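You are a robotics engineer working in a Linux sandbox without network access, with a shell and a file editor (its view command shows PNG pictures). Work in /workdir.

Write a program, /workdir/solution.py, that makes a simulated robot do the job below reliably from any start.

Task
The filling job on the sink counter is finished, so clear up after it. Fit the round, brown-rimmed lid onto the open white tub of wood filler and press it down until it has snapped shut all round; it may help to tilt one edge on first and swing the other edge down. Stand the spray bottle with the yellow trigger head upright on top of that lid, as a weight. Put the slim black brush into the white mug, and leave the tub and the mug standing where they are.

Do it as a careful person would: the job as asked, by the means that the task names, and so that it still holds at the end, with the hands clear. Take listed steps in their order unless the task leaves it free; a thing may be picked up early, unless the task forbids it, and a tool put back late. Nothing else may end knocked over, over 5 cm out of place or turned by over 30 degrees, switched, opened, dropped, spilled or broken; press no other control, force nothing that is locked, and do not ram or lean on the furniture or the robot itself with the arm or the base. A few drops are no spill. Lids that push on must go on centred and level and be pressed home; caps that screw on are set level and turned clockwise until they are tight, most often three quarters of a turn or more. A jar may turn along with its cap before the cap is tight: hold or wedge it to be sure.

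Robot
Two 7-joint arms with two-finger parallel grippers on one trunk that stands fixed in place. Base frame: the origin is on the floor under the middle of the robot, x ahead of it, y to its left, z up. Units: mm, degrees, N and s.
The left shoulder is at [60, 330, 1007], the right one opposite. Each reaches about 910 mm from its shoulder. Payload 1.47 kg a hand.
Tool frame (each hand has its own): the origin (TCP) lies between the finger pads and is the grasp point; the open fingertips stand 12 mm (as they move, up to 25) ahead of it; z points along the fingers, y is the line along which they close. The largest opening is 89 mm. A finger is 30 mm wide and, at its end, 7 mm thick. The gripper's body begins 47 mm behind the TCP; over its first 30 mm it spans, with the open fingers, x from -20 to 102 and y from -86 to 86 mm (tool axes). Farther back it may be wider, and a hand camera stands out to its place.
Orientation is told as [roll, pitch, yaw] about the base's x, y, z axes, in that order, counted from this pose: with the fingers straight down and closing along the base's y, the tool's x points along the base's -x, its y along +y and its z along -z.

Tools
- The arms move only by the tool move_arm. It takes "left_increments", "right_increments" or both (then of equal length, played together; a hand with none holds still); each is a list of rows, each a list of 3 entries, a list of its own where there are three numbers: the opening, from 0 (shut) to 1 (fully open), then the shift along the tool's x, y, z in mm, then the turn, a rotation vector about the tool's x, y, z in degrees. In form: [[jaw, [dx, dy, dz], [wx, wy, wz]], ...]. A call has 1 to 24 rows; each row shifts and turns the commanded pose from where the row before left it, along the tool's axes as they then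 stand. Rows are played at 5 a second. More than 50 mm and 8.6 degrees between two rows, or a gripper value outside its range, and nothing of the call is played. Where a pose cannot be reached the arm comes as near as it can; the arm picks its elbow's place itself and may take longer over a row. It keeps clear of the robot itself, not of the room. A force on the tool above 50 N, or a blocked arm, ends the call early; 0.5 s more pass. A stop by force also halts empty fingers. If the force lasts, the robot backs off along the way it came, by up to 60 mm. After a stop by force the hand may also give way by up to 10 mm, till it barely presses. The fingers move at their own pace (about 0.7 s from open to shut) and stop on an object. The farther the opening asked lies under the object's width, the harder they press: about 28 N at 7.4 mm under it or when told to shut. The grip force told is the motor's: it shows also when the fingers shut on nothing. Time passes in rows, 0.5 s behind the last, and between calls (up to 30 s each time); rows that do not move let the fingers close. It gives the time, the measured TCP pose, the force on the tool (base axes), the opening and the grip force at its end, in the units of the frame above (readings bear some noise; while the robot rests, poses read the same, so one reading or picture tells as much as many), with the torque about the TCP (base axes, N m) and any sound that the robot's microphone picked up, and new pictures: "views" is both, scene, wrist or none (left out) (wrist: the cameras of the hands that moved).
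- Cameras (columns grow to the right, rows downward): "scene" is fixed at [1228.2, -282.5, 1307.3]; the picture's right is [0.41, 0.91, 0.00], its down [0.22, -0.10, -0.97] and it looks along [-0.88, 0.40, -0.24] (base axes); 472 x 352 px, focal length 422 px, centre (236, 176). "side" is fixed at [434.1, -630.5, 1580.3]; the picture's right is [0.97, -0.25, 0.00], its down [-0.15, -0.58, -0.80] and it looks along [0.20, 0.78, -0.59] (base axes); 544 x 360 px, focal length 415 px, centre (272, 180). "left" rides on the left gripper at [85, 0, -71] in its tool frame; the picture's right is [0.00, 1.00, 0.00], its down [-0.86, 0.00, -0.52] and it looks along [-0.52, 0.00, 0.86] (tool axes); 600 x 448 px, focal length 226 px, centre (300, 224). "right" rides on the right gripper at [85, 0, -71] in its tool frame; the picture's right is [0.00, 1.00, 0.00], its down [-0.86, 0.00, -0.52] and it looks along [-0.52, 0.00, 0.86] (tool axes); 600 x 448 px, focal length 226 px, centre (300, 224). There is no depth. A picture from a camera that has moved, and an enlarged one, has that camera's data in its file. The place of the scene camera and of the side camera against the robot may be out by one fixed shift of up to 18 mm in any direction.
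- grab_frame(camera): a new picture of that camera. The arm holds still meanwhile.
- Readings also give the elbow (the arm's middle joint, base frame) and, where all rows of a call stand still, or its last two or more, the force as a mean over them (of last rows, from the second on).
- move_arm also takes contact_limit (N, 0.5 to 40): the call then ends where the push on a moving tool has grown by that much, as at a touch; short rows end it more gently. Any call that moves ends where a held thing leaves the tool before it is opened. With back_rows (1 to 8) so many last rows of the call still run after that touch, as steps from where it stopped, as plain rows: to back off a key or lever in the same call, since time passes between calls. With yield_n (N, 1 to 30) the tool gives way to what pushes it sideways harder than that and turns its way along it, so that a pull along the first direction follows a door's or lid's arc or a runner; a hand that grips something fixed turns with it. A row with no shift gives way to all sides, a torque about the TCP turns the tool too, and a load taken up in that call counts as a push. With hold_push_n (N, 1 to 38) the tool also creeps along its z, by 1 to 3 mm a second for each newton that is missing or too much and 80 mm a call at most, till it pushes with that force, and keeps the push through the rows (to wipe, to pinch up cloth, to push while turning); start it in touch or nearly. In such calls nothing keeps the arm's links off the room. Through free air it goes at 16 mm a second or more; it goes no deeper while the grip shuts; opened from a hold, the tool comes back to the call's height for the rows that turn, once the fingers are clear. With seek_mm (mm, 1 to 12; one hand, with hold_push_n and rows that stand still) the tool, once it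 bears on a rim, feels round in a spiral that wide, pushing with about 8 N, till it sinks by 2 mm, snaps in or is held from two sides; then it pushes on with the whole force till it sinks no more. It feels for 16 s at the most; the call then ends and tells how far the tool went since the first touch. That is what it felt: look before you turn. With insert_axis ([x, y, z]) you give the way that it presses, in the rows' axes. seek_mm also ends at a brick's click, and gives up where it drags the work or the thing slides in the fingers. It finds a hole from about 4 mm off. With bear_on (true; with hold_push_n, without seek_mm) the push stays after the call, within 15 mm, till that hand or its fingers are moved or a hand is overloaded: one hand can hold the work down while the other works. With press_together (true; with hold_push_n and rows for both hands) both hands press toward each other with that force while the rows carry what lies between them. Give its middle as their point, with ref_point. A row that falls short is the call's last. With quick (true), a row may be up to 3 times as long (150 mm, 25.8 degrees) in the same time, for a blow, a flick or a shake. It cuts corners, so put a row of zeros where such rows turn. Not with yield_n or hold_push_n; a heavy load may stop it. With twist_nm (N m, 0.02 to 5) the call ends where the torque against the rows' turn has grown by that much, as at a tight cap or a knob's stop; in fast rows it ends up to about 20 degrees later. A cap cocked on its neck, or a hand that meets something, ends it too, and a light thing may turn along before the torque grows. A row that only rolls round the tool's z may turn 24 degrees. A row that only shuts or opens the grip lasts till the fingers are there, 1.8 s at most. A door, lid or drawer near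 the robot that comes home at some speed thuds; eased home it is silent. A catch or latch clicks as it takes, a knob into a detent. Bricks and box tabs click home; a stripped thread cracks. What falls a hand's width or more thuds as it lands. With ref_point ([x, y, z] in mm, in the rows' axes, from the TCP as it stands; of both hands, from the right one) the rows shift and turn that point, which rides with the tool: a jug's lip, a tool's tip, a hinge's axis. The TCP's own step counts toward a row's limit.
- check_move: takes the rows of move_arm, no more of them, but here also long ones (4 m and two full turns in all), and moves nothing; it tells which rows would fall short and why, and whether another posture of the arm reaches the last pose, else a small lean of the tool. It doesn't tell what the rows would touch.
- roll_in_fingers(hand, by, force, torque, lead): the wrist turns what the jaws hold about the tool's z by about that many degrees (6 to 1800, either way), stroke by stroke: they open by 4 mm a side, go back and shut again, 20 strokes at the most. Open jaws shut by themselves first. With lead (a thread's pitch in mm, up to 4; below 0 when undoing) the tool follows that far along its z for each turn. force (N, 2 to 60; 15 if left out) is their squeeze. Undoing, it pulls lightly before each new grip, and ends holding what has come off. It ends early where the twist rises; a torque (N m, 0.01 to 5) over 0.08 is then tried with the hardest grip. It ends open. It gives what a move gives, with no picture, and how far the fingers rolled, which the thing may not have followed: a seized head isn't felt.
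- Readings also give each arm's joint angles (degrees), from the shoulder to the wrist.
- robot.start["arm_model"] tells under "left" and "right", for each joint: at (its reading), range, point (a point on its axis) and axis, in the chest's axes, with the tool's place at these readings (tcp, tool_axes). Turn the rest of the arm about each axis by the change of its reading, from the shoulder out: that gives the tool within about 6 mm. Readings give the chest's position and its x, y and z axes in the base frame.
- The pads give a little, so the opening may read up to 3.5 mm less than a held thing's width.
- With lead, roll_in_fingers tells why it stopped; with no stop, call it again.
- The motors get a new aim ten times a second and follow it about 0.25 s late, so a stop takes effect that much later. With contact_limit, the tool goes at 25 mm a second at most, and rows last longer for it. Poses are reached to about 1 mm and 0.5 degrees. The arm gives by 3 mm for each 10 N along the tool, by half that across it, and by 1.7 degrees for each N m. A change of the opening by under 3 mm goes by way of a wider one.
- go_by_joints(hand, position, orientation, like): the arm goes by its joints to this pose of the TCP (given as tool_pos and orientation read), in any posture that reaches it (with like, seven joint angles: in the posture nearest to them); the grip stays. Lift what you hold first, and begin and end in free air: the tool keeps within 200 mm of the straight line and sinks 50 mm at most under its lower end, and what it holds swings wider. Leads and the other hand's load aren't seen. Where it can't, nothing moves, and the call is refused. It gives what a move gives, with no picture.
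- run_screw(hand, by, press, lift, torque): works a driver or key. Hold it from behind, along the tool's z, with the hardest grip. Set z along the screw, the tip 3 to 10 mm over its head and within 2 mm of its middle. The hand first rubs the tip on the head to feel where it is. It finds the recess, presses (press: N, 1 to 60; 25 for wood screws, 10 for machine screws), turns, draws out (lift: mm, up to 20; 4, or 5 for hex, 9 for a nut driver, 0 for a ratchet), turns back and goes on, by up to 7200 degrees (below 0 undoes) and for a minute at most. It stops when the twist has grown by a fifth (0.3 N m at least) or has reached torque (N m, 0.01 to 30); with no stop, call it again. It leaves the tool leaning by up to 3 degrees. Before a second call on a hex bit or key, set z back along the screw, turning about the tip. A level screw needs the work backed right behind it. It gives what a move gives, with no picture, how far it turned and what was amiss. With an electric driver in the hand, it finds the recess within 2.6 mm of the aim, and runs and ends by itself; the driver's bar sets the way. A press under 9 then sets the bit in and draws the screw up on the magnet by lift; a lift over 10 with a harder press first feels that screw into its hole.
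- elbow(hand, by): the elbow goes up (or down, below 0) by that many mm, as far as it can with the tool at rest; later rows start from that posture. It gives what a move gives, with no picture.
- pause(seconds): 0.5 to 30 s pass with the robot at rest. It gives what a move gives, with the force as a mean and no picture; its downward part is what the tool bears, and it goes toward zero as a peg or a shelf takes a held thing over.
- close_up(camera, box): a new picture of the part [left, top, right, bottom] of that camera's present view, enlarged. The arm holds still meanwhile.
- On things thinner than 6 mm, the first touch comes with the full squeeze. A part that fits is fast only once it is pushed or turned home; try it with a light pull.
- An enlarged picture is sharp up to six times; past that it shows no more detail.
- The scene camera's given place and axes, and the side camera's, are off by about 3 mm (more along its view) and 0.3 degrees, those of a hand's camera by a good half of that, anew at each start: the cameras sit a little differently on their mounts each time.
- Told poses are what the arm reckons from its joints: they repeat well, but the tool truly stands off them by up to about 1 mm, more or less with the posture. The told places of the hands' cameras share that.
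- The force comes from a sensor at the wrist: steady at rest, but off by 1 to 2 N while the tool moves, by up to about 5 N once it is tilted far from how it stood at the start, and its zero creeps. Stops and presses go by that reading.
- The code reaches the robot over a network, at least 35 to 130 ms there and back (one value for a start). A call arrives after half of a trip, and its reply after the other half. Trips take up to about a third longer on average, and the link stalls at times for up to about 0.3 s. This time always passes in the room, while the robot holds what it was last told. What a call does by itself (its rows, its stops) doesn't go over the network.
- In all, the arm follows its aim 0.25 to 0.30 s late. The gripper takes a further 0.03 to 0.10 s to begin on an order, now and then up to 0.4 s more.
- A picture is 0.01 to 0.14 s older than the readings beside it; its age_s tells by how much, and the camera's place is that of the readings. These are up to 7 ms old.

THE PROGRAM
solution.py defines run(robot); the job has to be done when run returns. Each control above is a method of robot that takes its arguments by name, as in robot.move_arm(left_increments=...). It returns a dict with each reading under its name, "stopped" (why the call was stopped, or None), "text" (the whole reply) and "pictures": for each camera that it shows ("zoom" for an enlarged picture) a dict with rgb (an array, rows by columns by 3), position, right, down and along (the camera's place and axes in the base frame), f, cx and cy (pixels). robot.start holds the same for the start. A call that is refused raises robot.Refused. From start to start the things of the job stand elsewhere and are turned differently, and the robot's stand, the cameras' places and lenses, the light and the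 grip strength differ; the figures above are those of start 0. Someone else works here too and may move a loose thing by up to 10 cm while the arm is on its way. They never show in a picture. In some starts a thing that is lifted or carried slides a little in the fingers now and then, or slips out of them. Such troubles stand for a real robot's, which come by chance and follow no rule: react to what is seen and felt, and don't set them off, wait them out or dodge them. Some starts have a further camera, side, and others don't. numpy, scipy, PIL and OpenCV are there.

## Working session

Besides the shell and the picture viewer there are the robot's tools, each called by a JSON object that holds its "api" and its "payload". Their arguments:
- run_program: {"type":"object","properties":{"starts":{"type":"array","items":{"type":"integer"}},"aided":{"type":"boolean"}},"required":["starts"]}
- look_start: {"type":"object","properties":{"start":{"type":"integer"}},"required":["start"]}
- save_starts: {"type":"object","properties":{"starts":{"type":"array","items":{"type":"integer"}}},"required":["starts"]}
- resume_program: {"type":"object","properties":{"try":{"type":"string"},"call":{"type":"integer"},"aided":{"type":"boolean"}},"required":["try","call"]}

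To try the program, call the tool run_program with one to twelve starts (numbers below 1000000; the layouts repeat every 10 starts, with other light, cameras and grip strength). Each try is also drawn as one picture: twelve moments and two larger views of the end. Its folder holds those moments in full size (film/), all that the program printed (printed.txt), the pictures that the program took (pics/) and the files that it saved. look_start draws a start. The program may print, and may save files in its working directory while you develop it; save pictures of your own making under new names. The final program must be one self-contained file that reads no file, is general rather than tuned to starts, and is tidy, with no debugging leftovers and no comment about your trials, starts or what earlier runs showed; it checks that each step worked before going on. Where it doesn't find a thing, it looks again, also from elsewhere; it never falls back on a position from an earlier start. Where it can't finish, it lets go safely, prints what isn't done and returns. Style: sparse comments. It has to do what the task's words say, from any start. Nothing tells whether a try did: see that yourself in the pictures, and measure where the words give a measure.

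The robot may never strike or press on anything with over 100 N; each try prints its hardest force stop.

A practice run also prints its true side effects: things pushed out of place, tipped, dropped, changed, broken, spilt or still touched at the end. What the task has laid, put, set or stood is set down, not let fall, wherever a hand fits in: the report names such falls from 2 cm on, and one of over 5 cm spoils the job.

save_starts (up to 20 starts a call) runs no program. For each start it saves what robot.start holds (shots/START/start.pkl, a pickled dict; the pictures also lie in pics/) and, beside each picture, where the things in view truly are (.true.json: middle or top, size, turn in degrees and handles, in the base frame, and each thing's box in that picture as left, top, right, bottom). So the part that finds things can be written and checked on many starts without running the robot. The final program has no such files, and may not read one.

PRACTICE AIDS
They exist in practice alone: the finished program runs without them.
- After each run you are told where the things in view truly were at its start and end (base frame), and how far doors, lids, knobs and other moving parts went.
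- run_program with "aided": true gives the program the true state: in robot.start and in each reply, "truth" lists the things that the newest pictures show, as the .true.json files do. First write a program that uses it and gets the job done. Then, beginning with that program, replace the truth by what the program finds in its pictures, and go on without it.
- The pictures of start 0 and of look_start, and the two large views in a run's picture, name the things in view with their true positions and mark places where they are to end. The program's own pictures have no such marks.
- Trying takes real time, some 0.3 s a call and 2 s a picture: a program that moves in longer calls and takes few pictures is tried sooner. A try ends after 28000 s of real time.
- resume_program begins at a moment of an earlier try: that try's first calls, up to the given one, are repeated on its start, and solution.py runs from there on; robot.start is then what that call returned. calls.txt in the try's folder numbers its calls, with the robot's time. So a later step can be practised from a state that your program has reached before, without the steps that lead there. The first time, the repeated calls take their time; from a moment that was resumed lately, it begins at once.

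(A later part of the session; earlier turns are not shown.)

```bash
cd /workdir && ls && wc -l src/*.py && cat build.sh && cat src/a_geom.py src/b_room.py
```

```text
__pycache__
arg.json
build.sh
deveyes.py
devlib.py
devlog.py
devres.py
devworld.py
dset.py
ed.py
lib.py
mont.py
pics
roommap.py
runs
shots
showlook.py
sl.py
sol_dev.py
solution.py
src
start0
t_abs.py
t_cal.py
t_counter.py
t_dbg.py
t_det.py
t_glance.py
t_held.py
t_mem.py
t_mug.py
t_over.py
t_pinch.py
t_sum.py
t_surv.py
t_sweep.py
t_top.py
t_ways.py
t_x.py
tools_truth.py
vis.py
  191 src/a_geom.py
   85 src/b_room.py
  276 src/c_vision.py
   82 src/c_zcounter.py
  290 src/d_motion.py
  173 src/e_ways.py
  212 src/f_eyes.py
  427 src/g_job.py
   14 src/h_run.py
 1750 total
#!/bin/bash
cd /workdir; cat src/[a-y]_*.py > lib.py
"""Clear up the sink counter: lid onto the tub, spray bottle onto the lid, brush into the mug."""
import functools
import itertools
import math

import cv2
import numpy as np
from scipy import ndimage, optimize
from scipy.spatial.transform import Rotation

HANDS = ("right", "left")
UP = np.array([0.0, 0.0, 1.0])
TOOL_DOWN = np.diag([-1.0, 1.0, -1.0])
CAMERA_PLACE = np.array([85.0, 0.0, -71.0])
CAMERA_AXES = np.array([[0.0, 1.0, 0.0], [-0.856, 0.0, -0.517], [-0.517, 0.0, 0.856]])

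# Sizes in mm; a pair is a circle's radius and height.
LID_R, LID_H, LABEL_R, LABEL_H = 57.6, 9.5, 42.3, 8.2
TUB_R, TUB_H = 55.0, 89.0
BAND, FILLER, LIP = ((49.0, 5.1), (49.0, 8.9)), (51.1, 59.4), (53.4, 89.4)
SHUT_H, SEATED_H = 92.0, 93.6  # the lid's top over the counter when snapped shut, and when it only sits on the tub
MUG_R, MUG_H, MUG_RIM, MUG_FOOT = 45.0, 80.0, (43.3, 78.0), (40.5, 2.1)
BOTTLE_R, BOTTLE_H, COLLAR = 42.0, 297.0, (16.3, 223.7, 242.0)
HEAD = ((11, 247), (-13, 247), (-26, 263), (-20, 278), (20, 295), (31, 295), (31, 283))
BRUSH_L, BRUSH_R, BRUSH_HEAD, BRISTLES = 145.0, 4.7, 38.0, 18.0
MAX_OPENING = 89.0


class Failed(Exception):
    """A step did not work out."""


# ---------------------------------------------------------------- geometry

def unit(v):
    v = np.asarray(v, float)
    return v / np.linalg.norm(v, axis=-1, keepdims=True)


def length(v):
    return float(np.linalg.norm(v))


def at(xy, z):
    return np.array([xy[0], xy[1], z], float)


def heading(degrees):
    return np.array([math.cos(math.radians(degrees)), math.sin(math.radians(degrees)), 0.0])


def ring(middle, radius, count=12):
    return np.array([middle + heading(a) * radius for a in np.arange(count) * 360 / count])


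def azimuth(v):
    return math.degrees(math.atan2(v[1], v[0]))


def turn(axis, degrees):
    return Rotation.from_rotvec(unit(axis) * math.radians(degrees)).as_matrix()


def tool_axes(z, x):
    z = unit(z)
    x = unit(x - z * np.dot(x, z))
    return np.stack([x, np.cross(z, x), z], 1)


def orientation(rot):
    """Roll, pitch and yaw of the tool, as the robot counts them."""
    m = rot @ TOOL_DOWN
    yaw = math.atan2(m[1, 0], m[0, 0])
    m = turn(UP, -math.degrees(yaw)) @ m
    return np.degrees([math.atan2(-m[1, 2], m[1, 1]), math.atan2(-m[2, 0], m[0, 0]), yaw]).tolist()


def angle_between(ra, rb):
    return math.degrees(Rotation.from_matrix(ra.T @ rb).magnitude())


def between(a, b, step, degrees):
    """Poses on the straight way from pose a (left out) to pose b."""
    spin = Rotation.from_matrix(a[1].T @ b[1]).as_rotvec()
    n = max(1, math.ceil(length(b[0] - a[0]) / step), math.ceil(math.degrees(length(spin)) / degrees))
    return [(a[0] + (b[0] - a[0]) * i / n, a[1] @ Rotation.from_rotvec(spin * i / n).as_matrix())
            for i in range(1, n + 1)]


def tip_reach(opening):
    """How far the fingertips stand ahead of the TCP."""
    return float(np.interp(opening, [0, 22, 44, 67, 89], [24.8, 25.3, 23.9, 19.9, 12.7]))


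def box_points(lo, hi, spacing):
    axes = [np.linspace(a, b, max(2, math.ceil((b - a) / spacing) + 1)) for a, b in zip(lo, hi)]
    grid = np.stack(np.meshgrid(*axes), -1).reshape(-1, 3)
    return grid[(np.isclose(grid, lo) | np.isclose(grid, hi)).any(1)]


@functools.lru_cache(None)
def hand_points(opening):
    """Points on the hand's body and on its fingers, in the tool frame."""
    half, tip = opening / 2, tip_reach(opening)
    body = [box_points((-26, -54, -75), (30, 54, -42), 22), box_points((-34, -55, -150), (37, 55, -95), 36),
            box_points((-56, -20, -117), (-36, 20, -74), 45), box_points((76, -19, -98), (112, 19, -60), 20),
            [[55, 0, -110]]]
    fingers = []
    for side in (-1, 1):
        flip = np.array([1, side, 1])
        body.append(box_points((-7, half + 12, tip - 76), (7, 54 + 0.38 * opening, tip - 62), 25) * flip)
        body.append(box_points((-14, half, tip - 60), (14, half + 18, tip - 38), 30) * flip)
        fingers.append(box_points((-15, half, tip - 32), (15, half + 14, tip - 13), 20) * flip)
        fingers.append(box_points((-15, half, tip - 0.1), (15, half + 7, tip), 15)[::2] * flip)
    return np.vstack(body), np.vstack(fingers)


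def hand_solids(opening):
    """The hand's convex parts, in the tool frame."""
    half, tip = opening / 2, tip_reach(opening)
    parts = [box_points((-28, -55, -70), (30, 55, -45), 200), box_points((-34, -55, -165), (37, 55, -70), 200),
             box_points((40, -19, -115), (112, 19, -66), 200)]
    for flip in ([1, 1, 1], [1, -1, 1]):
        parts.append(np.vstack([box_points((-16, half - 1, tip), (16, half + 8, tip + 1), 200),
                                box_points((-16, half - 1, tip - 45), (16, half + 16, tip - 13), 200)]) * flip)
        parts.append(np.vstack([box_points((-16, half - 1, tip - 60), (16, half + 20, tip - 32), 200),
                                box_points((-9, 40, -75), (9, 58 + 0.38 * opening, tip - 60), 200)]) * flip)
    return parts


def spin_matrices(axis, angles):
    k = np.cross(np.eye(3), axis)
    return np.eye(3) + np.sin(angles)[:, None, None] * k + (1 - np.cos(angles))[:, None, None] * (k @ k)


class Chain:
    """Kinematics of one arm, for many postures at once (radians)."""

    RADII = np.array([68, 62, 62, 66, 58, 56, 54, 66, 42, 42, 46])

    def __init__(self, start, hand):
        model = start["arm_model"][hand]
        origin, axes = np.array(start["chest position"]), np.array(start["chest axes"])
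        self.zero = np.radians(model["at"])
        self.low, self.high = np.radians(model["range"]).T
        self.points = origin + np.array(model["point"]) @ axes
        self.axes = unit(np.array(model["axis"]) @ axes)
        self.tcp = origin + np.array(model["tcp"]) @ axes
        self.tool = Rotation.from_matrix((np.array(model["tool_axes"]) @ axes).T).as_matrix()
        self.shoulder = self.points[0]
        self.low[3] = math.radians(28)  # the elbow is straight a little below this

    def seeds(self, random, count):
        middle, spread = np.radians([[0, 10, 0, 90, 0, 45, 0], [90, 45, 70, 30, 160, 100, 160]])
        return middle + spread * random.uniform(-1, 1, (count, 7))

    def forward(self, q):
        rot, shift = np.broadcast_to(np.eye(3), (len(q), 3, 3)), np.zeros((len(q), 3))
        points, axes = [], []
        for i in range(7):
            points.append(rot @ self.points[i] + shift)
            axes.append(rot @ self.axes[i])
            rot = rot @ spin_matrices(self.axes[i], q[:, i] - self.zero[i])
            shift = points[-1] - rot @ self.points[i]
        return rot @ self.tcp + shift, rot @ self.tool, np.stack(points, 1), np.stack(axes, 1)

    def solve(self, q, pos, rot, steps):
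        """Least joint motion from the postures q to the poses; gives postures and which got there."""
        for step in range(steps + 1):
            tcp, tool, points, axes = self.forward(q)
            error = np.hstack([(pos - tcp) / 300, Rotation.from_matrix(rot @ tool.transpose(0, 2, 1)).as_rotvec()])
            size = np.linalg.norm(error, axis=1)
            if step == steps or size.max() < 0.001:
                return q, size < 0.006
            jac = np.concatenate([np.cross(axes, tcp[:, None] - points) / 300, axes], 2)
            error *= np.minimum(1, 0.5 / np.maximum(size, 1e-9))[:, None]
            gain = np.linalg.solve(jac.transpose(0, 2, 1) @ jac + 0.002 * np.eye(6), error[..., None])
            q = np.clip(q + (jac @ gain)[..., 0], self.low + 0.03, self.high - 0.03)

    def slack(self, q):
        return np.degrees(np.minimum(q - self.low, self.high - q).min(-1))

    def balls(self, q):
        """Centres of balls (RADII) that cover the links, and the tool's poses."""
        tcp, tool, points, axes = self.forward(q)
        shoulder, upper, elbow, wrist = points[:, 1], points[:, 2], points[:, 3], points[:, 5]
        bend = wrist + axes[:, 4] * np.sum((elbow - wrist) * axes[:, 4], 1, keepdims=True)
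        centres = [shoulder, shoulder * 0.6 + upper * 0.4, shoulder * 0.25 + upper * 0.75, elbow]
        centres += [bend + (wrist - bend) * t for t in (0.2, 0.47, 0.74, 1.0)]
        centres += [tcp - tool[:, :, 2] * back for back in (175, 210, 250)]
        return np.stack(centres, 1), tcp, tool


class Counter:
    """The sink counter; u runs along the wall and v towards it, from the corner of the slanting front edge."""

    EDGE = heading(125.2)
    INWARD = heading(35.2)
    EDGE_LENGTH, LEFT_END, SINK_U, SINK_V, WALL_V = 615.0, -355.0, 85.0, 33.0, 578.0

    def __init__(self, corner, degrees):
        self.corner, self.degrees = np.array(corner, float), degrees
        self.top = self.corner[2]
        self.axes = turn(UP, degrees)
        self.edge, self.inward = self.axes @ self.EDGE, self.axes @ self.INWARD

    def local(self, points):
        return (points - self.corner) @ self.axes

    def inset(self, points):
        """How far inside the front edge."""
        return (points - self.corner) @ self.inward

    def margin(self, points):
        """How far inside the outline of the flat top."""
        u, v, _ = np.moveaxis(self.local(points), -1, 0)
        return np.min([self.inset(points), v, u - self.LEFT_END, self.SINK_U - u, self.WALL_V - v], 0)

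    def top_distance(self, points):
        u, v, h = np.moveaxis(self.local(points), -1, 0)
        outside = np.max([-self.inset(points) - 6 * (h < -4), -v - 6, self.LEFT_END - u], 0)
        return np.minimum(corner_distance(outside, h), corner_distance(np.maximum(self.SINK_U - u, -v), h - 9))

    def wall_distance(self, points):
        u, v, h = np.moveaxis(self.local(points), -1, 0)
        jamb = corner_distance(u - self.LEFT_END - 20, self.WALL_V - 35 - v)
        tap = corner_distance(np.maximum(270 - u, 320 - v), h - 170)
        return np.min([self.WALL_V - v, jamb, tap], 0)


def corner_distance(a, b):
    """Signed distance from the region where both a and b are negative."""
    return np.hypot(np.maximum(a, 0), np.maximum(b, 0)) + np.minimum(np.maximum(a, b), 0)


class Room:
    """The counter and the things on it, each by the middle of its foot."""

    SHAPES = {"lid": [(LID_R, 0, LID_H)], "tub": [(TUB_R, 0, TUB_H)], "mug": [(MUG_R, 0, MUG_H), (76, 0, 70)],
              "bottle": [(BOTTLE_R, 0, 150), (28, 150, 222), (42, 222, BOTTLE_H)]}

    def __init__(self):
        self.counter = None
        self.things = {}
        self.brush_axis = None

    def set_top(self, top):
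        """Put the counter, and the things with it, at this height."""
        rise = UP * (top - self.counter.top)
        self.counter.corner, self.counter.top = self.counter.corner + rise, top
        for name in self.things:
            self.things[name] = self.things[name] + rise

    def solids(self, skip):
        """Convex sets of points that cover the standing things."""
        return [np.vstack([ring(foot + UP * h, r) for h in heights]) for name, foot in self.things.items()
                if name not in skip for r, *heights in self.SHAPES.get(name, []) if r < 70]

    def thing_distance(self, name, points):
        offset = points - self.things[name]
        if name == "brush":
            along = np.clip(offset @ self.brush_axis, -BRUSH_L / 2, BRUSH_L / 2)
            return np.linalg.norm(offset - along[..., None] * self.brush_axis, axis=-1) - 2 * BRUSH_R
        out, h = np.hypot(offset[..., 0], offset[..., 1]), offset[..., 2]
        return np.min([corner_distance(out - r, np.maximum(low - h, h - high)) for r, low, high in self.SHAPES[name]], 0)

    def distance(self, points, skip=()):
        x, y, z = np.moveaxis(points, -1, 0)
        found = [np.hypot(x + 135, y) - 35, corner_distance(x - 170, z - 750),
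                 corner_distance(np.hypot(x - 60, np.abs(y) - 330) - 65, z - 980)]
        if self.counter and "wall" not in skip:
            found.append(self.counter.wall_distance(points))
        if self.counter and "counter" not in skip:
            found.append(self.counter.top_distance(points))
        found += [self.thing_distance(name, points) for name in self.things if name not in skip]
        return np.min(found, 0)
```

```bash
cd /workdir && cat src/d_motion.py src/e_ways.py
```

```text
# ---------------------------------------------------------------- motion

class Stop:
    """A pose on a way, with the opening, the load and the things it may touch on the way to it."""

    def __init__(self, pos, rot, opening, touch=(), load=None):
        self.pose, self.opening, self.touch, self.load = (pos, rot), opening, tuple(touch), load


class Load:
    """A held thing, as points in the tool frame."""

    def __init__(self, name, points, pose):
        self.name, self.points = name, (points - pose[0]) @ pose[1]


class Way:
    """One way to do a step: its stops, a cost, and whatever the step wants to keep with it."""

    def __init__(self, arm, stops, cost=0.0, **notes):
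        self.arm, self.stops, self.cost, self.posture = arm, stops, cost, None
        self.__dict__.update(notes)


class Arm:
    def __init__(self, robot, room, hand):
        self.robot, self.room, self.hand = robot, room, hand
        self.chain = Chain(robot.start, hand)
        self.other = self.load = self.held_width = None
        self.random, self.snaps = np.random.default_rng(0), 0
        self.read(robot.start)
        self.aim, self.asked = (self.pos, self.rot), min(self.opening, MAX_OPENING)

    def read(self, reply):
        self.reply = reply
        self.snaps += "snap" in reply["text"].partition("heard:")[2]
        self.pos = np.array(reply[self.hand + "_tool_pos"], float)
        self.rot = Rotation.from_euler("xyz", reply[self.hand + "_orientation"], degrees=True).as_matrix() @ TOOL_DOWN
        self.force = np.array(reply[self.hand + "_ft_force"], float)
        self.moment = np.array(reply[self.hand + "_moment"], float) * 1000
        self.opening = reply[self.hand + "_opening"]
        self.posture = np.radians(reply[self.hand + "_joint angles"])
        return reply

    # Clearance

    def bulk(self):
        """Balls that cover this arm, its hand and its load as they stand."""
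        centres = self.chain.balls(self.posture[None])[0][0]
        extra = np.array([[0, 0, -115], [0, 0, -65], [0, 0, 0], [92, 0, -78]])
        radii = [70, 60 + 0.35 * self.opening, 28 + 0.4 * self.opening, 32]
        if self.load:
            extra = np.vstack([extra, self.load.points[::3]])
            radii += [20] * len(self.load.points[::3])
        return np.vstack([centres, self.pos + extra @ self.rot.T]), np.concatenate([Chain.RADII, radii])

    def solids(self):
        """Convex sets of points that cover the arm and its hand."""
        ball = unit(box_points((-1, -1, -1), (1, 1, 1), 1))
        balls = [centre + ball * radius for centre, radius in zip(self.chain.balls(self.posture[None])[0][0], Chain.RADII)]
        links = [np.vstack(balls[i:i + 2]) for i in (0, 1, 2, 3, 4, 5, 6, 8, 9)]
        return links + [self.pos + part @ self.rot.T for part in hand_solids(self.opening)]

    def other_distance(self, points):
        centres, radii = self.other.bulk()
        flat = points.reshape(-1, 3)
        squares = (flat ** 2).sum(1)[:, None] - 2 * flat @ centres.T + (centres ** 2).sum(1)
        return (np.sqrt(np.maximum(squares, 0)) - radii).min(1).reshape(points.shape[:-1]) - 10

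    def hand_clearance(self, pos, rot, opening, touch=(), load=None):
        held = (load.name,) if load else ()
        body, fingers = hand_points(round(opening))
        parts = [(body, held), (fingers, touch + held)] + ([(load.points, touch + held)] if load else [])
        least = np.full(len(pos), np.inf)
        for points, skip in parts:
            placed = pos[:, None] + points @ rot.transpose(0, 2, 1)
            least = np.minimum(least, self.room.distance(placed, skip).min(1))
            least = np.minimum(least, self.other_distance(placed[:, ::3]).min(1))
        return least

    def link_clearance(self, q, load=None):
        centres, tcp, tool = self.chain.balls(q)
        outer, radii = centres[:, 3:], Chain.RADII[3:]
        skip = (load.name,) if load else ()
        least = (np.minimum(self.room.distance(outer, skip), self.other_distance(outer)) - radii).min(1)
        hand = tcp[:, None] + np.array([[0, 0, -250], [0, 0, -100], [0, 0, -10], [92, 0, -78]]) @ tool.transpose(0, 2, 1)
        gaps = np.linalg.norm(hand[:, :, None] - centres[:, None, :4], axis=3) - Chain.RADII[:4]
        least = np.minimum(least, (gaps - np.array([60, 70, 50, 35])[:, None]).min((1, 2)))
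        fold = np.linalg.norm(hand[:, 1:, None] - centres[:, None, 4:6], axis=3) - Chain.RADII[4:6]
        return np.minimum(least, (fold - np.array([62, 50, 35])[:, None]).min((1, 2)))

    def clearance(self, q):
        """Room around the whole arm as it is now equipped, in these postures."""
        tcp, tool = self.chain.forward(q)[:2]
        return np.minimum(self.link_clearance(q, self.load) + 15,
                          self.hand_clearance(tcp, tool, max(self.asked, self.opening), (), self.load))

    # Planning

    def trace(self, stops):
        """The poses along the stops, and the hand's least clearance on them."""
        poses, least = [], np.inf
        for before, stop in zip([None] + stops, stops):
            part = between(before.pose, stop.pose, 30, 10) if before else [stop.pose]
            pos, rot = (np.array(column) for column in zip(*part))
            least = min(least, self.hand_clearance(pos, rot, stop.opening, stop.touch, stop.load).min())
            poses += part
        return poses, least

    def rate(self, ways, from_here):
        """Give each way its best first posture and a worth; -inf where the arm cannot follow it."""
        seeds = self.posture[None] if from_here else np.vstack([self.posture, self.chain.seeds(self.random, 11)])
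        owner = np.repeat(np.arange(len(ways)), len(seeds))
        longest = max(len(way.poses) for way in ways)
        padded = [way.poses + way.poses[-1:] * (longest - len(way.poses)) for way in ways]
        pos = np.array([[pose[0] for pose in poses] for poses in padded])
        rot = np.array([[pose[1] for pose in poses] for poses in padded])
        q, fine = self.chain.solve(np.tile(seeds, (len(ways), 1)), pos[owner, 0], rot[owner, 0], 30)
        first, room, slack = q, np.full(len(q), 40.0), np.full(len(q), 25.0)
        held = next((stop.load for stop in ways[0].stops if stop.load), None)
        for i in range(longest):
            q, first, owner, room, slack = (a[fine] for a in (q, first, owner, room, slack))
            if not len(q):
                break
            before = q
            q, fine = self.chain.solve(q, pos[owner, i], rot[owner, i], 5)
            room, slack = np.minimum(room, self.link_clearance(q, held)), np.minimum(slack, self.chain.slack(q))
            fine &= (room > 0) & (slack > 2) & (np.abs(q - before).max(1) < 0.6)
        for way in ways:
            way.worth = -np.inf
        for i in np.nonzero(fine[:len(q)])[0]:
            way = ways[owner[i]]
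            worth = way.merit + 0.5 * room[i] + 0.8 * slack[i] - 1.5 * length(first[i] - self.posture)
            if worth > way.worth:
                way.worth, way.posture = worth, first[i]

    def route(self, goal):
        """Postures to pass on a free way to the goal, or None."""
        start = self.posture
        near = np.minimum(self.clearance(np.array([start, goal])) - 3, 30)

        def free(path):
            q = np.vstack([np.linspace(a, b, math.ceil(np.abs(b - a).max() / 0.06) + 1) for a, b in zip(path, path[1:])])
            need = np.minimum(near[0] + 40 * np.abs(q - start).max(1), near[1] + 40 * np.abs(q - goal).max(1))
            need = np.minimum(need, 30)
            return all((self.clearance(q[part]) >= need[part]).all() for part in (slice(None, None, 6), slice(None)))

        def backed(q):
            tcp, tool = self.chain.forward(np.tile(q, (24, 1)))[:2]
            shift = self.random.uniform(0, 1, (24, 3)) * [160, 220, 150]
            home = unit(at(self.chain.shoulder - tcp[0], 0))
            tcp = tcp - tool[:, :, 2] * shift[:, :1] + UP * shift[:, 1:2] + home * shift[:, 2:]
            moved, fine = self.chain.solve(np.tile(q, (24, 1)), tcp, tool, 12)
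            return [p for p in moved[fine] if free([q, p])] + [q]

        if free([start, goal]):
            return [goal]
        outs, ins = backed(start), backed(goal)
        for spread in (0.0, 0.3, 0.6, 1.0):
            paths = []
            for _ in range(60):
                a, b = outs[self.random.integers(len(outs))], ins[self.random.integers(len(ins))]
                via = np.clip((a + b) / 2 + self.random.normal(0, spread, 7), self.chain.low + 0.1, self.chain.high - 0.1)
                paths.append([start, a, via, b, goal] if spread else [start, a, b, goal])
            for path in sorted(paths, key=lambda path: np.linalg.norm(np.diff(path, axis=0), axis=1).sum()):
                if free(path):
                    return path[1:]
        return None

    # Acting

    def travel(self, path, pose):
        """Go through the postures, in hops short enough to keep to the planned way, and end at the pose."""
        hops = []
        for a, b in zip([self.posture] + path, path):
            hops += list(np.linspace(a, b, math.ceil(np.abs(b - a).max() / 0.9) + 1)[1:])
        for hop in hops:
            pos, rot = (part[0] for part in self.chain.forward(hop[None])[:2])
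            try:
                reply = self.read(self.robot.go_by_joints(hand=self.hand, position=pos.tolist(),
                                                          orientation=orientation(rot), like=np.degrees(hop).tolist()))
            except self.robot.Refused:
                tcp, tool = self.chain.forward(np.linspace(self.posture, hop, 8)[1:])[:2]
                self.move(*zip(tcp, tool))
                continue
            self.aim = (pos, rot)
            self.check_hold()
            if reply["stopped"] or length(self.pos - pos) > 5:
                self.aim = (self.pos, self.rot)
                raise Failed(f"the {self.hand} arm was stopped on its way")
        if length(self.aim[0] - pose[0]) > 0.7 or angle_between(self.aim[1], pose[1]) > 0.3:
            self.move(pose)

    def play(self, poses, step, degrees, **options):
        """Send the hand along the poses; tells whether it went all the way."""
        way = []
        for pose in poses:
            way += between(way[-1] if way else self.aim, pose, step, degrees)
        for i in range(0, len(way), 24):
            part = [self.aim] + way[i:i + 24]
            rows = [[self.asked / MAX_OPENING, (a[1].T @ (b[0] - a[0])).tolist(),
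                     Rotation.from_matrix(a[1].T @ b[1]).as_rotvec(degrees=True).tolist()] for a, b in zip(part, part[1:])]
            reply = self.read(self.robot.move_arm(**{self.hand + "_increments": rows}, **options))
            self.check_hold()
            if reply["stopped"] or "out of reach" in reply["text"] or length(self.pos - part[-1][0]) > 40:
                self.aim = (self.pos, self.rot)
                return False
            self.aim = part[-1]
        return True

    def move(self, *poses, step=30, degrees=7):
        if not self.play(poses, step, degrees):
            raise Failed(f"the {self.hand} hand did not get there ({self.reply['stopped'] or 'out of reach'})")

    def shift(self, by, step=30):
        self.move((self.aim[0] + by, self.aim[1]), step=step)

    def feel(self, by, limit=2.0, step=1.5):
        """Shift until something is met; tells whether it was."""
        start, rot = self.aim
        if self.play([(start + by, rot)], step, 5, contact_limit=limit):
            return False
        if not self.reply["stopped"]:
            raise Failed(f"the {self.hand} hand is at the end of its reach")
        self.aim = (start + unit(by) * (unit(by) @ (self.pos - start)), rot)
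        return True

    def grip(self, opening):
        self.asked = float(opening)
        self.play([self.aim], 1, 1)
        return self.opening

    def take(self, load, least, most, way_back):
        """Shut the fingers on a thing of about this width; way_back has the stops for putting it back."""
        before = self.asked
        if not least < self.grip(0) < most:
            self.grip(before)
            self.shift(-self.aim[1][:, 2] * 45, step=10)
            raise Failed(f"the fingers did not close on the {load.name}")
        load.way_back, load.home = way_back, self.room.things[load.name]
        self.load, self.held_width = load, self.opening

    def check_hold(self):
        if self.load and self.opening < self.held_width * 0.4:
            name, self.load, self.aim = self.load.name, None, (self.pos, self.rot)
            self.play([(self.pos + UP * 25 - self.rot[:, 2] * 25, self.rot)], 12, 5)
            raise Failed(f"the {name} slipped out of the fingers")

    def release(self, opening):
        self.load = None
        self.grip(opening)

    def weigh(self):
        """The steady force and moment on the tool, in its own axes."""
        self.read(self.robot.pause(seconds=0.6))
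        self.check_hold()
        return np.array([self.force, self.moment]) @ self.rot


def best_ways(ways, need=6.0, from_here=False):
    """The ways that are free and within reach, best first."""
    for way in ways:
        way.poses, clearance = way.arm.trace(way.stops)
        way.merit = min(clearance, 25) * 1.5 - way.cost if clearance >= need else -np.inf
    ways = sorted((way for way in ways if way.merit > -np.inf), key=lambda way: -way.merit)
    good = []
    for i in range(0, len(ways), 60):
        for arm in {way.arm.hand: way.arm for way in ways[i:i + 60]}.values():
            arm.rate([way for way in ways[i:i + 60] if way.arm is arm], from_here)
        good += [way for way in ways[i:i + 60] if way.worth > -np.inf]
        if len(good) > 5 and max(way.worth for way in good) > ways[i:i + 60][-1].merit + 28:
            break
    return sorted(good, key=lambda way: -way.worth)


def begin(ways, what, need=6.0, least=-np.inf):
    """Take the best way that can be got to, and go to its first stop."""
    for way in [way for way in best_ways(ways, need)[:8] if way.worth > least]:
        arm, first = way.arm, way.stops[0]
        asked, arm.asked = arm.asked, arm.asked if arm.load else max(arm.asked, first.opening)
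        path = arm.route(way.posture)
        arm.asked = asked
        if path:
            if not arm.load and abs(arm.asked - first.opening) > 1:
                arm.grip(first.opening)
            arm.travel(path, first.pose)
            return way
    raise Failed(f"no free way to {what}")


# ---------------------------------------------------------------- ways to do the steps

LID_INSET = 20.0  # how far the lid's middle stays on the counter while its rim overhangs
PINCH = np.array([0.0, 0.0, LID_R + 25 - 11])  # the lid's middle in the hand that pinches its rim
HOVER = 55.0  # the lid's height over the tub while the two are lined up
NECK_H, NECK_WIDTH, NECK_AHEAD = 184.0, 49.0, 10.0
BRUSH_GAP = 26.0


def facing(arm, point):
    """The level direction from the arm's shoulder to the point."""
    return unit(at(point - arm.chain.shoulder, 0))


def tip_offset(rot, opening=0.0):
    """From a spot on a level surface to the TCP, when the fingertips stand on it."""
    reach = tip_reach(opening)
    corners = np.array([[x, y * (opening / 2 + 7), reach] for x in (-15, 15) for y in (-1, 1)]) @ rot.T
    return -corners[corners[:, 2] < corners[:, 2].min() + 2].mean(0) * [1, 1, 0] - UP * corners[:, 2].min()


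def camera_pose(eye, target, roll=0.0):
    """The tool pose that puts its camera at eye, with the target in the free part of the picture."""
    along = unit(target - eye)
    right = turn(along, roll) @ unit(np.cross(UP, along))
    along = turn(right, -12) @ along
    rot = np.array([right, np.cross(along, right), along]).T @ CAMERA_AXES
    rot = Rotation.from_matrix(rot).as_matrix()
    return eye - rot @ CAMERA_PLACE, rot


def fingertip_ways(arms, spots, touch, lift=45.0):
    """Ways to come down on the first spot with shut fingers and pass over the others."""
    ways = []
    for arm, lean, yaw in itertools.product(arms, (0, 15, 30), range(-90, 91, 30)):
        out = facing(arm, spots[0])
        rot = turn(np.cross(UP, out), -lean) @ turn(UP, azimuth(out) + yaw) @ TOOL_DOWN
        offset = tip_offset(rot)
        stops = [Stop(spots[0] + offset + UP * lift, rot, 0)] + [Stop(spot + offset, rot, 0, touch) for spot in spots]
        stops.append(Stop(spots[-1] + offset + UP * lift, rot, 0, touch))
        ways.append(Way(arm, stops, 0.3 * lean + 0.03 * abs(yaw), offset=offset))
    return ways


def hooked_pose(tub, rot, middle, droop, tilt, over, high):
    """The hand's pose with the lid tilted and its far edge at the tub's far rim.

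    middle is where the lid's middle would be in the tool frame without its droop about the pinched rim.
    """
    ahead, across = rot[:, 2], np.cross(UP, rot[:, 2])
    rim = tub + ahead * (TUB_R + over) + UP * (TUB_H + high) - turn(across, tilt) @ ahead * (TUB_R + LID_R)
    tipped = turn(across, max(tilt - droop, 0))
    return rim - tipped @ (rot @ middle - ahead * LID_R), tipped @ rot


def lid_ways(arms, room, lid, swings=(0, -25, 25)):
    """Ways to pinch the overhanging rim of a lid at this place and hook it on the tub."""
    counter, tub, ways = room.counter, room.things["tub"], []
    for arm, side, slant, swing in itertools.product(arms, (-1, 1), range(-36, 37, 9), swings):
        ahead = turn(UP, slant) @ counter.inward
        rot = tool_axes(ahead, np.cross(UP, ahead) * side)
        pos = lid + UP * (LID_H / 2 + 0.5) - rot @ PINCH
        load = Load("lid", np.vstack([ring(lid, LID_R), ring(lid + UP * LID_H, LID_R)]), (pos, rot))
        end = turn(UP, swing) @ rot
        above = hooked_pose(tub, end, PINCH, 0, 0, 0, HOVER)
        stops = [Stop(pos - ahead * 45, rot, 30, ["lid"]), Stop(pos, rot, 30, ["lid"]),
                 Stop(pos + UP * 25, rot, 10, ["counter"], load),
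                 Stop(at(pos + counter.inward * 25, above[0][2]), rot, 10, (), load), Stop(*above, 10, (), load),
                 Stop(*hooked_pose(tub, end, PINCH, 0, 20, 12, 0), 10, ["tub"], load),
                 Stop(*hooked_pose(tub, end, PINCH, 0, 10, -45, 10), 17, ["tub", "lid"])]
        ways.append(Way(arm, stops, 0.15 * abs(slant) + 0.1 * abs(swing)))
    return ways


def nudge_ways(arms, lid, out):
    """Ways to push the lid's rim in from the side out, with the flank of the shut fingers."""
    ways = []
    for arm, lean, roll, side in itertools.product(arms, (0, 15, 30, 45), range(-30, 31, 15), (1, -1)):
        rot = turn(out, roll) @ turn(np.cross(UP, out), -lean) @ tool_axes(-UP, out * side)
        pos = lid + UP * 4 + out * (LID_R + lean / 15) + rot @ [15 * side, 0, -15]
        stops = [Stop(pos + out * 12 + UP * 45, rot, 0), Stop(pos + out * 12, rot, 0, ["lid", "tub"]),
                 Stop(pos - out * 7, rot, 0, ["lid", "tub"])]
        ways.append(Way(arm, stops, 0.5 * lean + 0.1 * abs(roll)))
    return ways


def bottle_ways(arms, room, goal):
    """Ways to take the bottle by its neck and stand it on the goal."""
    foot, ways = room.things["bottle"], []
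    points = np.vstack([ring(foot + UP * h, BOTTLE_R, 8) for h in (0, 75, 150, 260)])
    off_wall = -room.counter.axes[:, 1] * 15
    for arm, slant, dip, swing in itertools.product(arms, range(-60, 61, 15), (0, 15), range(-60, 61, 20)):
        level = turn(UP, slant) @ facing(arm, foot)
        ahead = turn(np.cross(UP, level), dip) @ level
        rot = tool_axes(ahead, UP)
        pos = foot + UP * NECK_H - ahead * NECK_AHEAD
        load = Load("bottle", points, (pos, rot))
        spin = turn(UP, azimuth(facing(arm, goal)) + swing - azimuth(level))
        end, high = goal + spin @ (pos - foot), max(goal[2] - foot[2], 0) + 25
        stops = [Stop(pos - level * 85, rot, 76), Stop(pos, rot, 76, ["bottle"]),
                 Stop(pos + UP * 15 + off_wall, rot, 48, ["counter", "wall", "lid", "tub"], load),
                 Stop(pos + UP * high + off_wall, rot, 48, (), load),
                 Stop(end + UP * 25, spin @ rot, 48, (), load), Stop(end, spin @ rot, 48, ["lid", "tub"], load),
                 Stop(end - spin @ level * 85, spin @ rot, 76, ["bottle"])]
        ways.append(Way(arm, stops, 0.1 * dip + 0.06 * angle_between(spin, np.eye(3))))
    return ways


def brush_grip(room, end, grip, lean, roll, side):
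    """The pose that pinches the brush no farther than grip mm from the end that goes in first."""
    axis = room.brush_axis * end
    rot = turn(axis, roll) @ turn(np.cross(UP, axis), -lean) @ tool_axes(-UP, axis * side)
    spot = at(room.things["brush"] + axis * (BRUSH_L / 2 - grip + 10 * math.tan(math.radians(lean))), room.counter.top + 1)
    corner = np.array([-15 * side, 0, tip_reach(BRUSH_GAP)])
    return spot + UP * (BRUSH_GAP / 2 + 7) * abs(rot[2, 1]) - rot @ corner, rot


def brush_load(room, end, pose):
    """The brush in the hand; its first point is the end that goes in first."""
    return Load("brush", room.things["brush"] + np.linspace(0.5, -0.5, 7)[:, None] * room.brush_axis * end * BRUSH_L, pose)


def brush_pick_ways(arms, room):
    """Ways to pinch the brush; the head is to go into the mug first where it can."""
    ways = []
    grips = ((1, 136, 0), (1, 118, 4), (-1, BRUSH_L - BRUSH_HEAD - 4, 15))
    for arm, (end, grip, cost), lean, roll, side in itertools.product(arms, grips, range(0, 61, 15), (-6, 0, 6), (1, -1)):
        pos, rot = brush_grip(room, end, grip, lean, roll, side)
        load = brush_load(room, end, (pos, rot))
        back = unit(UP - rot[:, 2])
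        stops = [Stop(pos + back * 55, rot, BRUSH_GAP), Stop(pos, rot, BRUSH_GAP, ["brush", "counter"]),
                 Stop(pos + back * 25, rot, 10, ["counter"], load), Stop(pos + back * 70, rot, 10, (), load)]
        cost += 0.15 * abs(lean - 15) + 2 * abs(roll)
        ways.append(Way(arm, stops, cost, grip=(end, grip, lean, roll, side), load=load))
    return ways


def brush_drop_ways(arm, mug, load):
    """Ways to lower the held brush aslant until its end is on the mug's floor."""
    tip, axis, ways = load.points[0], unit(load.points[0] - load.points[-1]), []
    for bearing, roll in itertools.product(range(0, 360, 30), range(0, 360, 45)):
        level = heading(bearing)
        slanted = turn(np.cross(UP, level), 66) @ level
        rot = tool_axes(slanted, turn(slanted, roll) @ -level) @ tool_axes(axis, UP).T
        if rot[2, 2] > 0.1 or rot[:, 2] @ facing(arm, mug) < -0.3:
            continue
        pos = mug + level * 14 + UP * 7 - rot @ tip
        stops = [Stop(pos + UP * (MUG_H + 25) - level * 20, rot, 10, (), load), Stop(pos, rot, 10, ["mug", "counter"], load),
                 Stop(pos - rot[:, 2] * 45 + UP * 15, rot, 22, ["mug", "brush"])]
        ways.append(Way(arm, stops, 0.04 * min(roll, 360 - roll)))
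    return ways


def watch_ways(arm, target, distances=(150, 220, 290), heights=(380, 450)):
    """Places near the arm's shoulder from which its camera sees the target."""
    out, ways = facing(arm, target), []
    aside = np.cross(UP, out) * (1 if arm.hand == "left" else -1)
    for reach, wide, high in itertools.product(distances, (-140, -70, 0, 70), heights):
        eye = at(arm.chain.shoulder + out * reach + aside * wide, target[2] + high)
        ways.append(Way(arm, [Stop(*camera_pose(eye, target), arm.asked)], -0.08 * wide + 0.02 * reach))
    return ways


def glance_ways(arm, bearing):
    """Ways to turn the hand about where it is, so that its camera looks down along the bearing."""
    eye, ways = arm.pos + arm.rot @ CAMERA_PLACE, []
    for short, roll, rise in itertools.product((0, 0.25, 0.5), (0, -20, 20), (0, 50)):
        place = at(eye, max(eye[2], arm.chain.shoulder[2] + 320 + rise))
        pose = camera_pose(place, place + heading(bearing * (1 - short)) - UP * 0.85, roll)
        ways.append(Way(arm, [Stop(arm.pos, arm.rot, arm.asked), Stop(*pose, arm.asked)], 60 * short + 0.3 * abs(roll)))
    return ways
```

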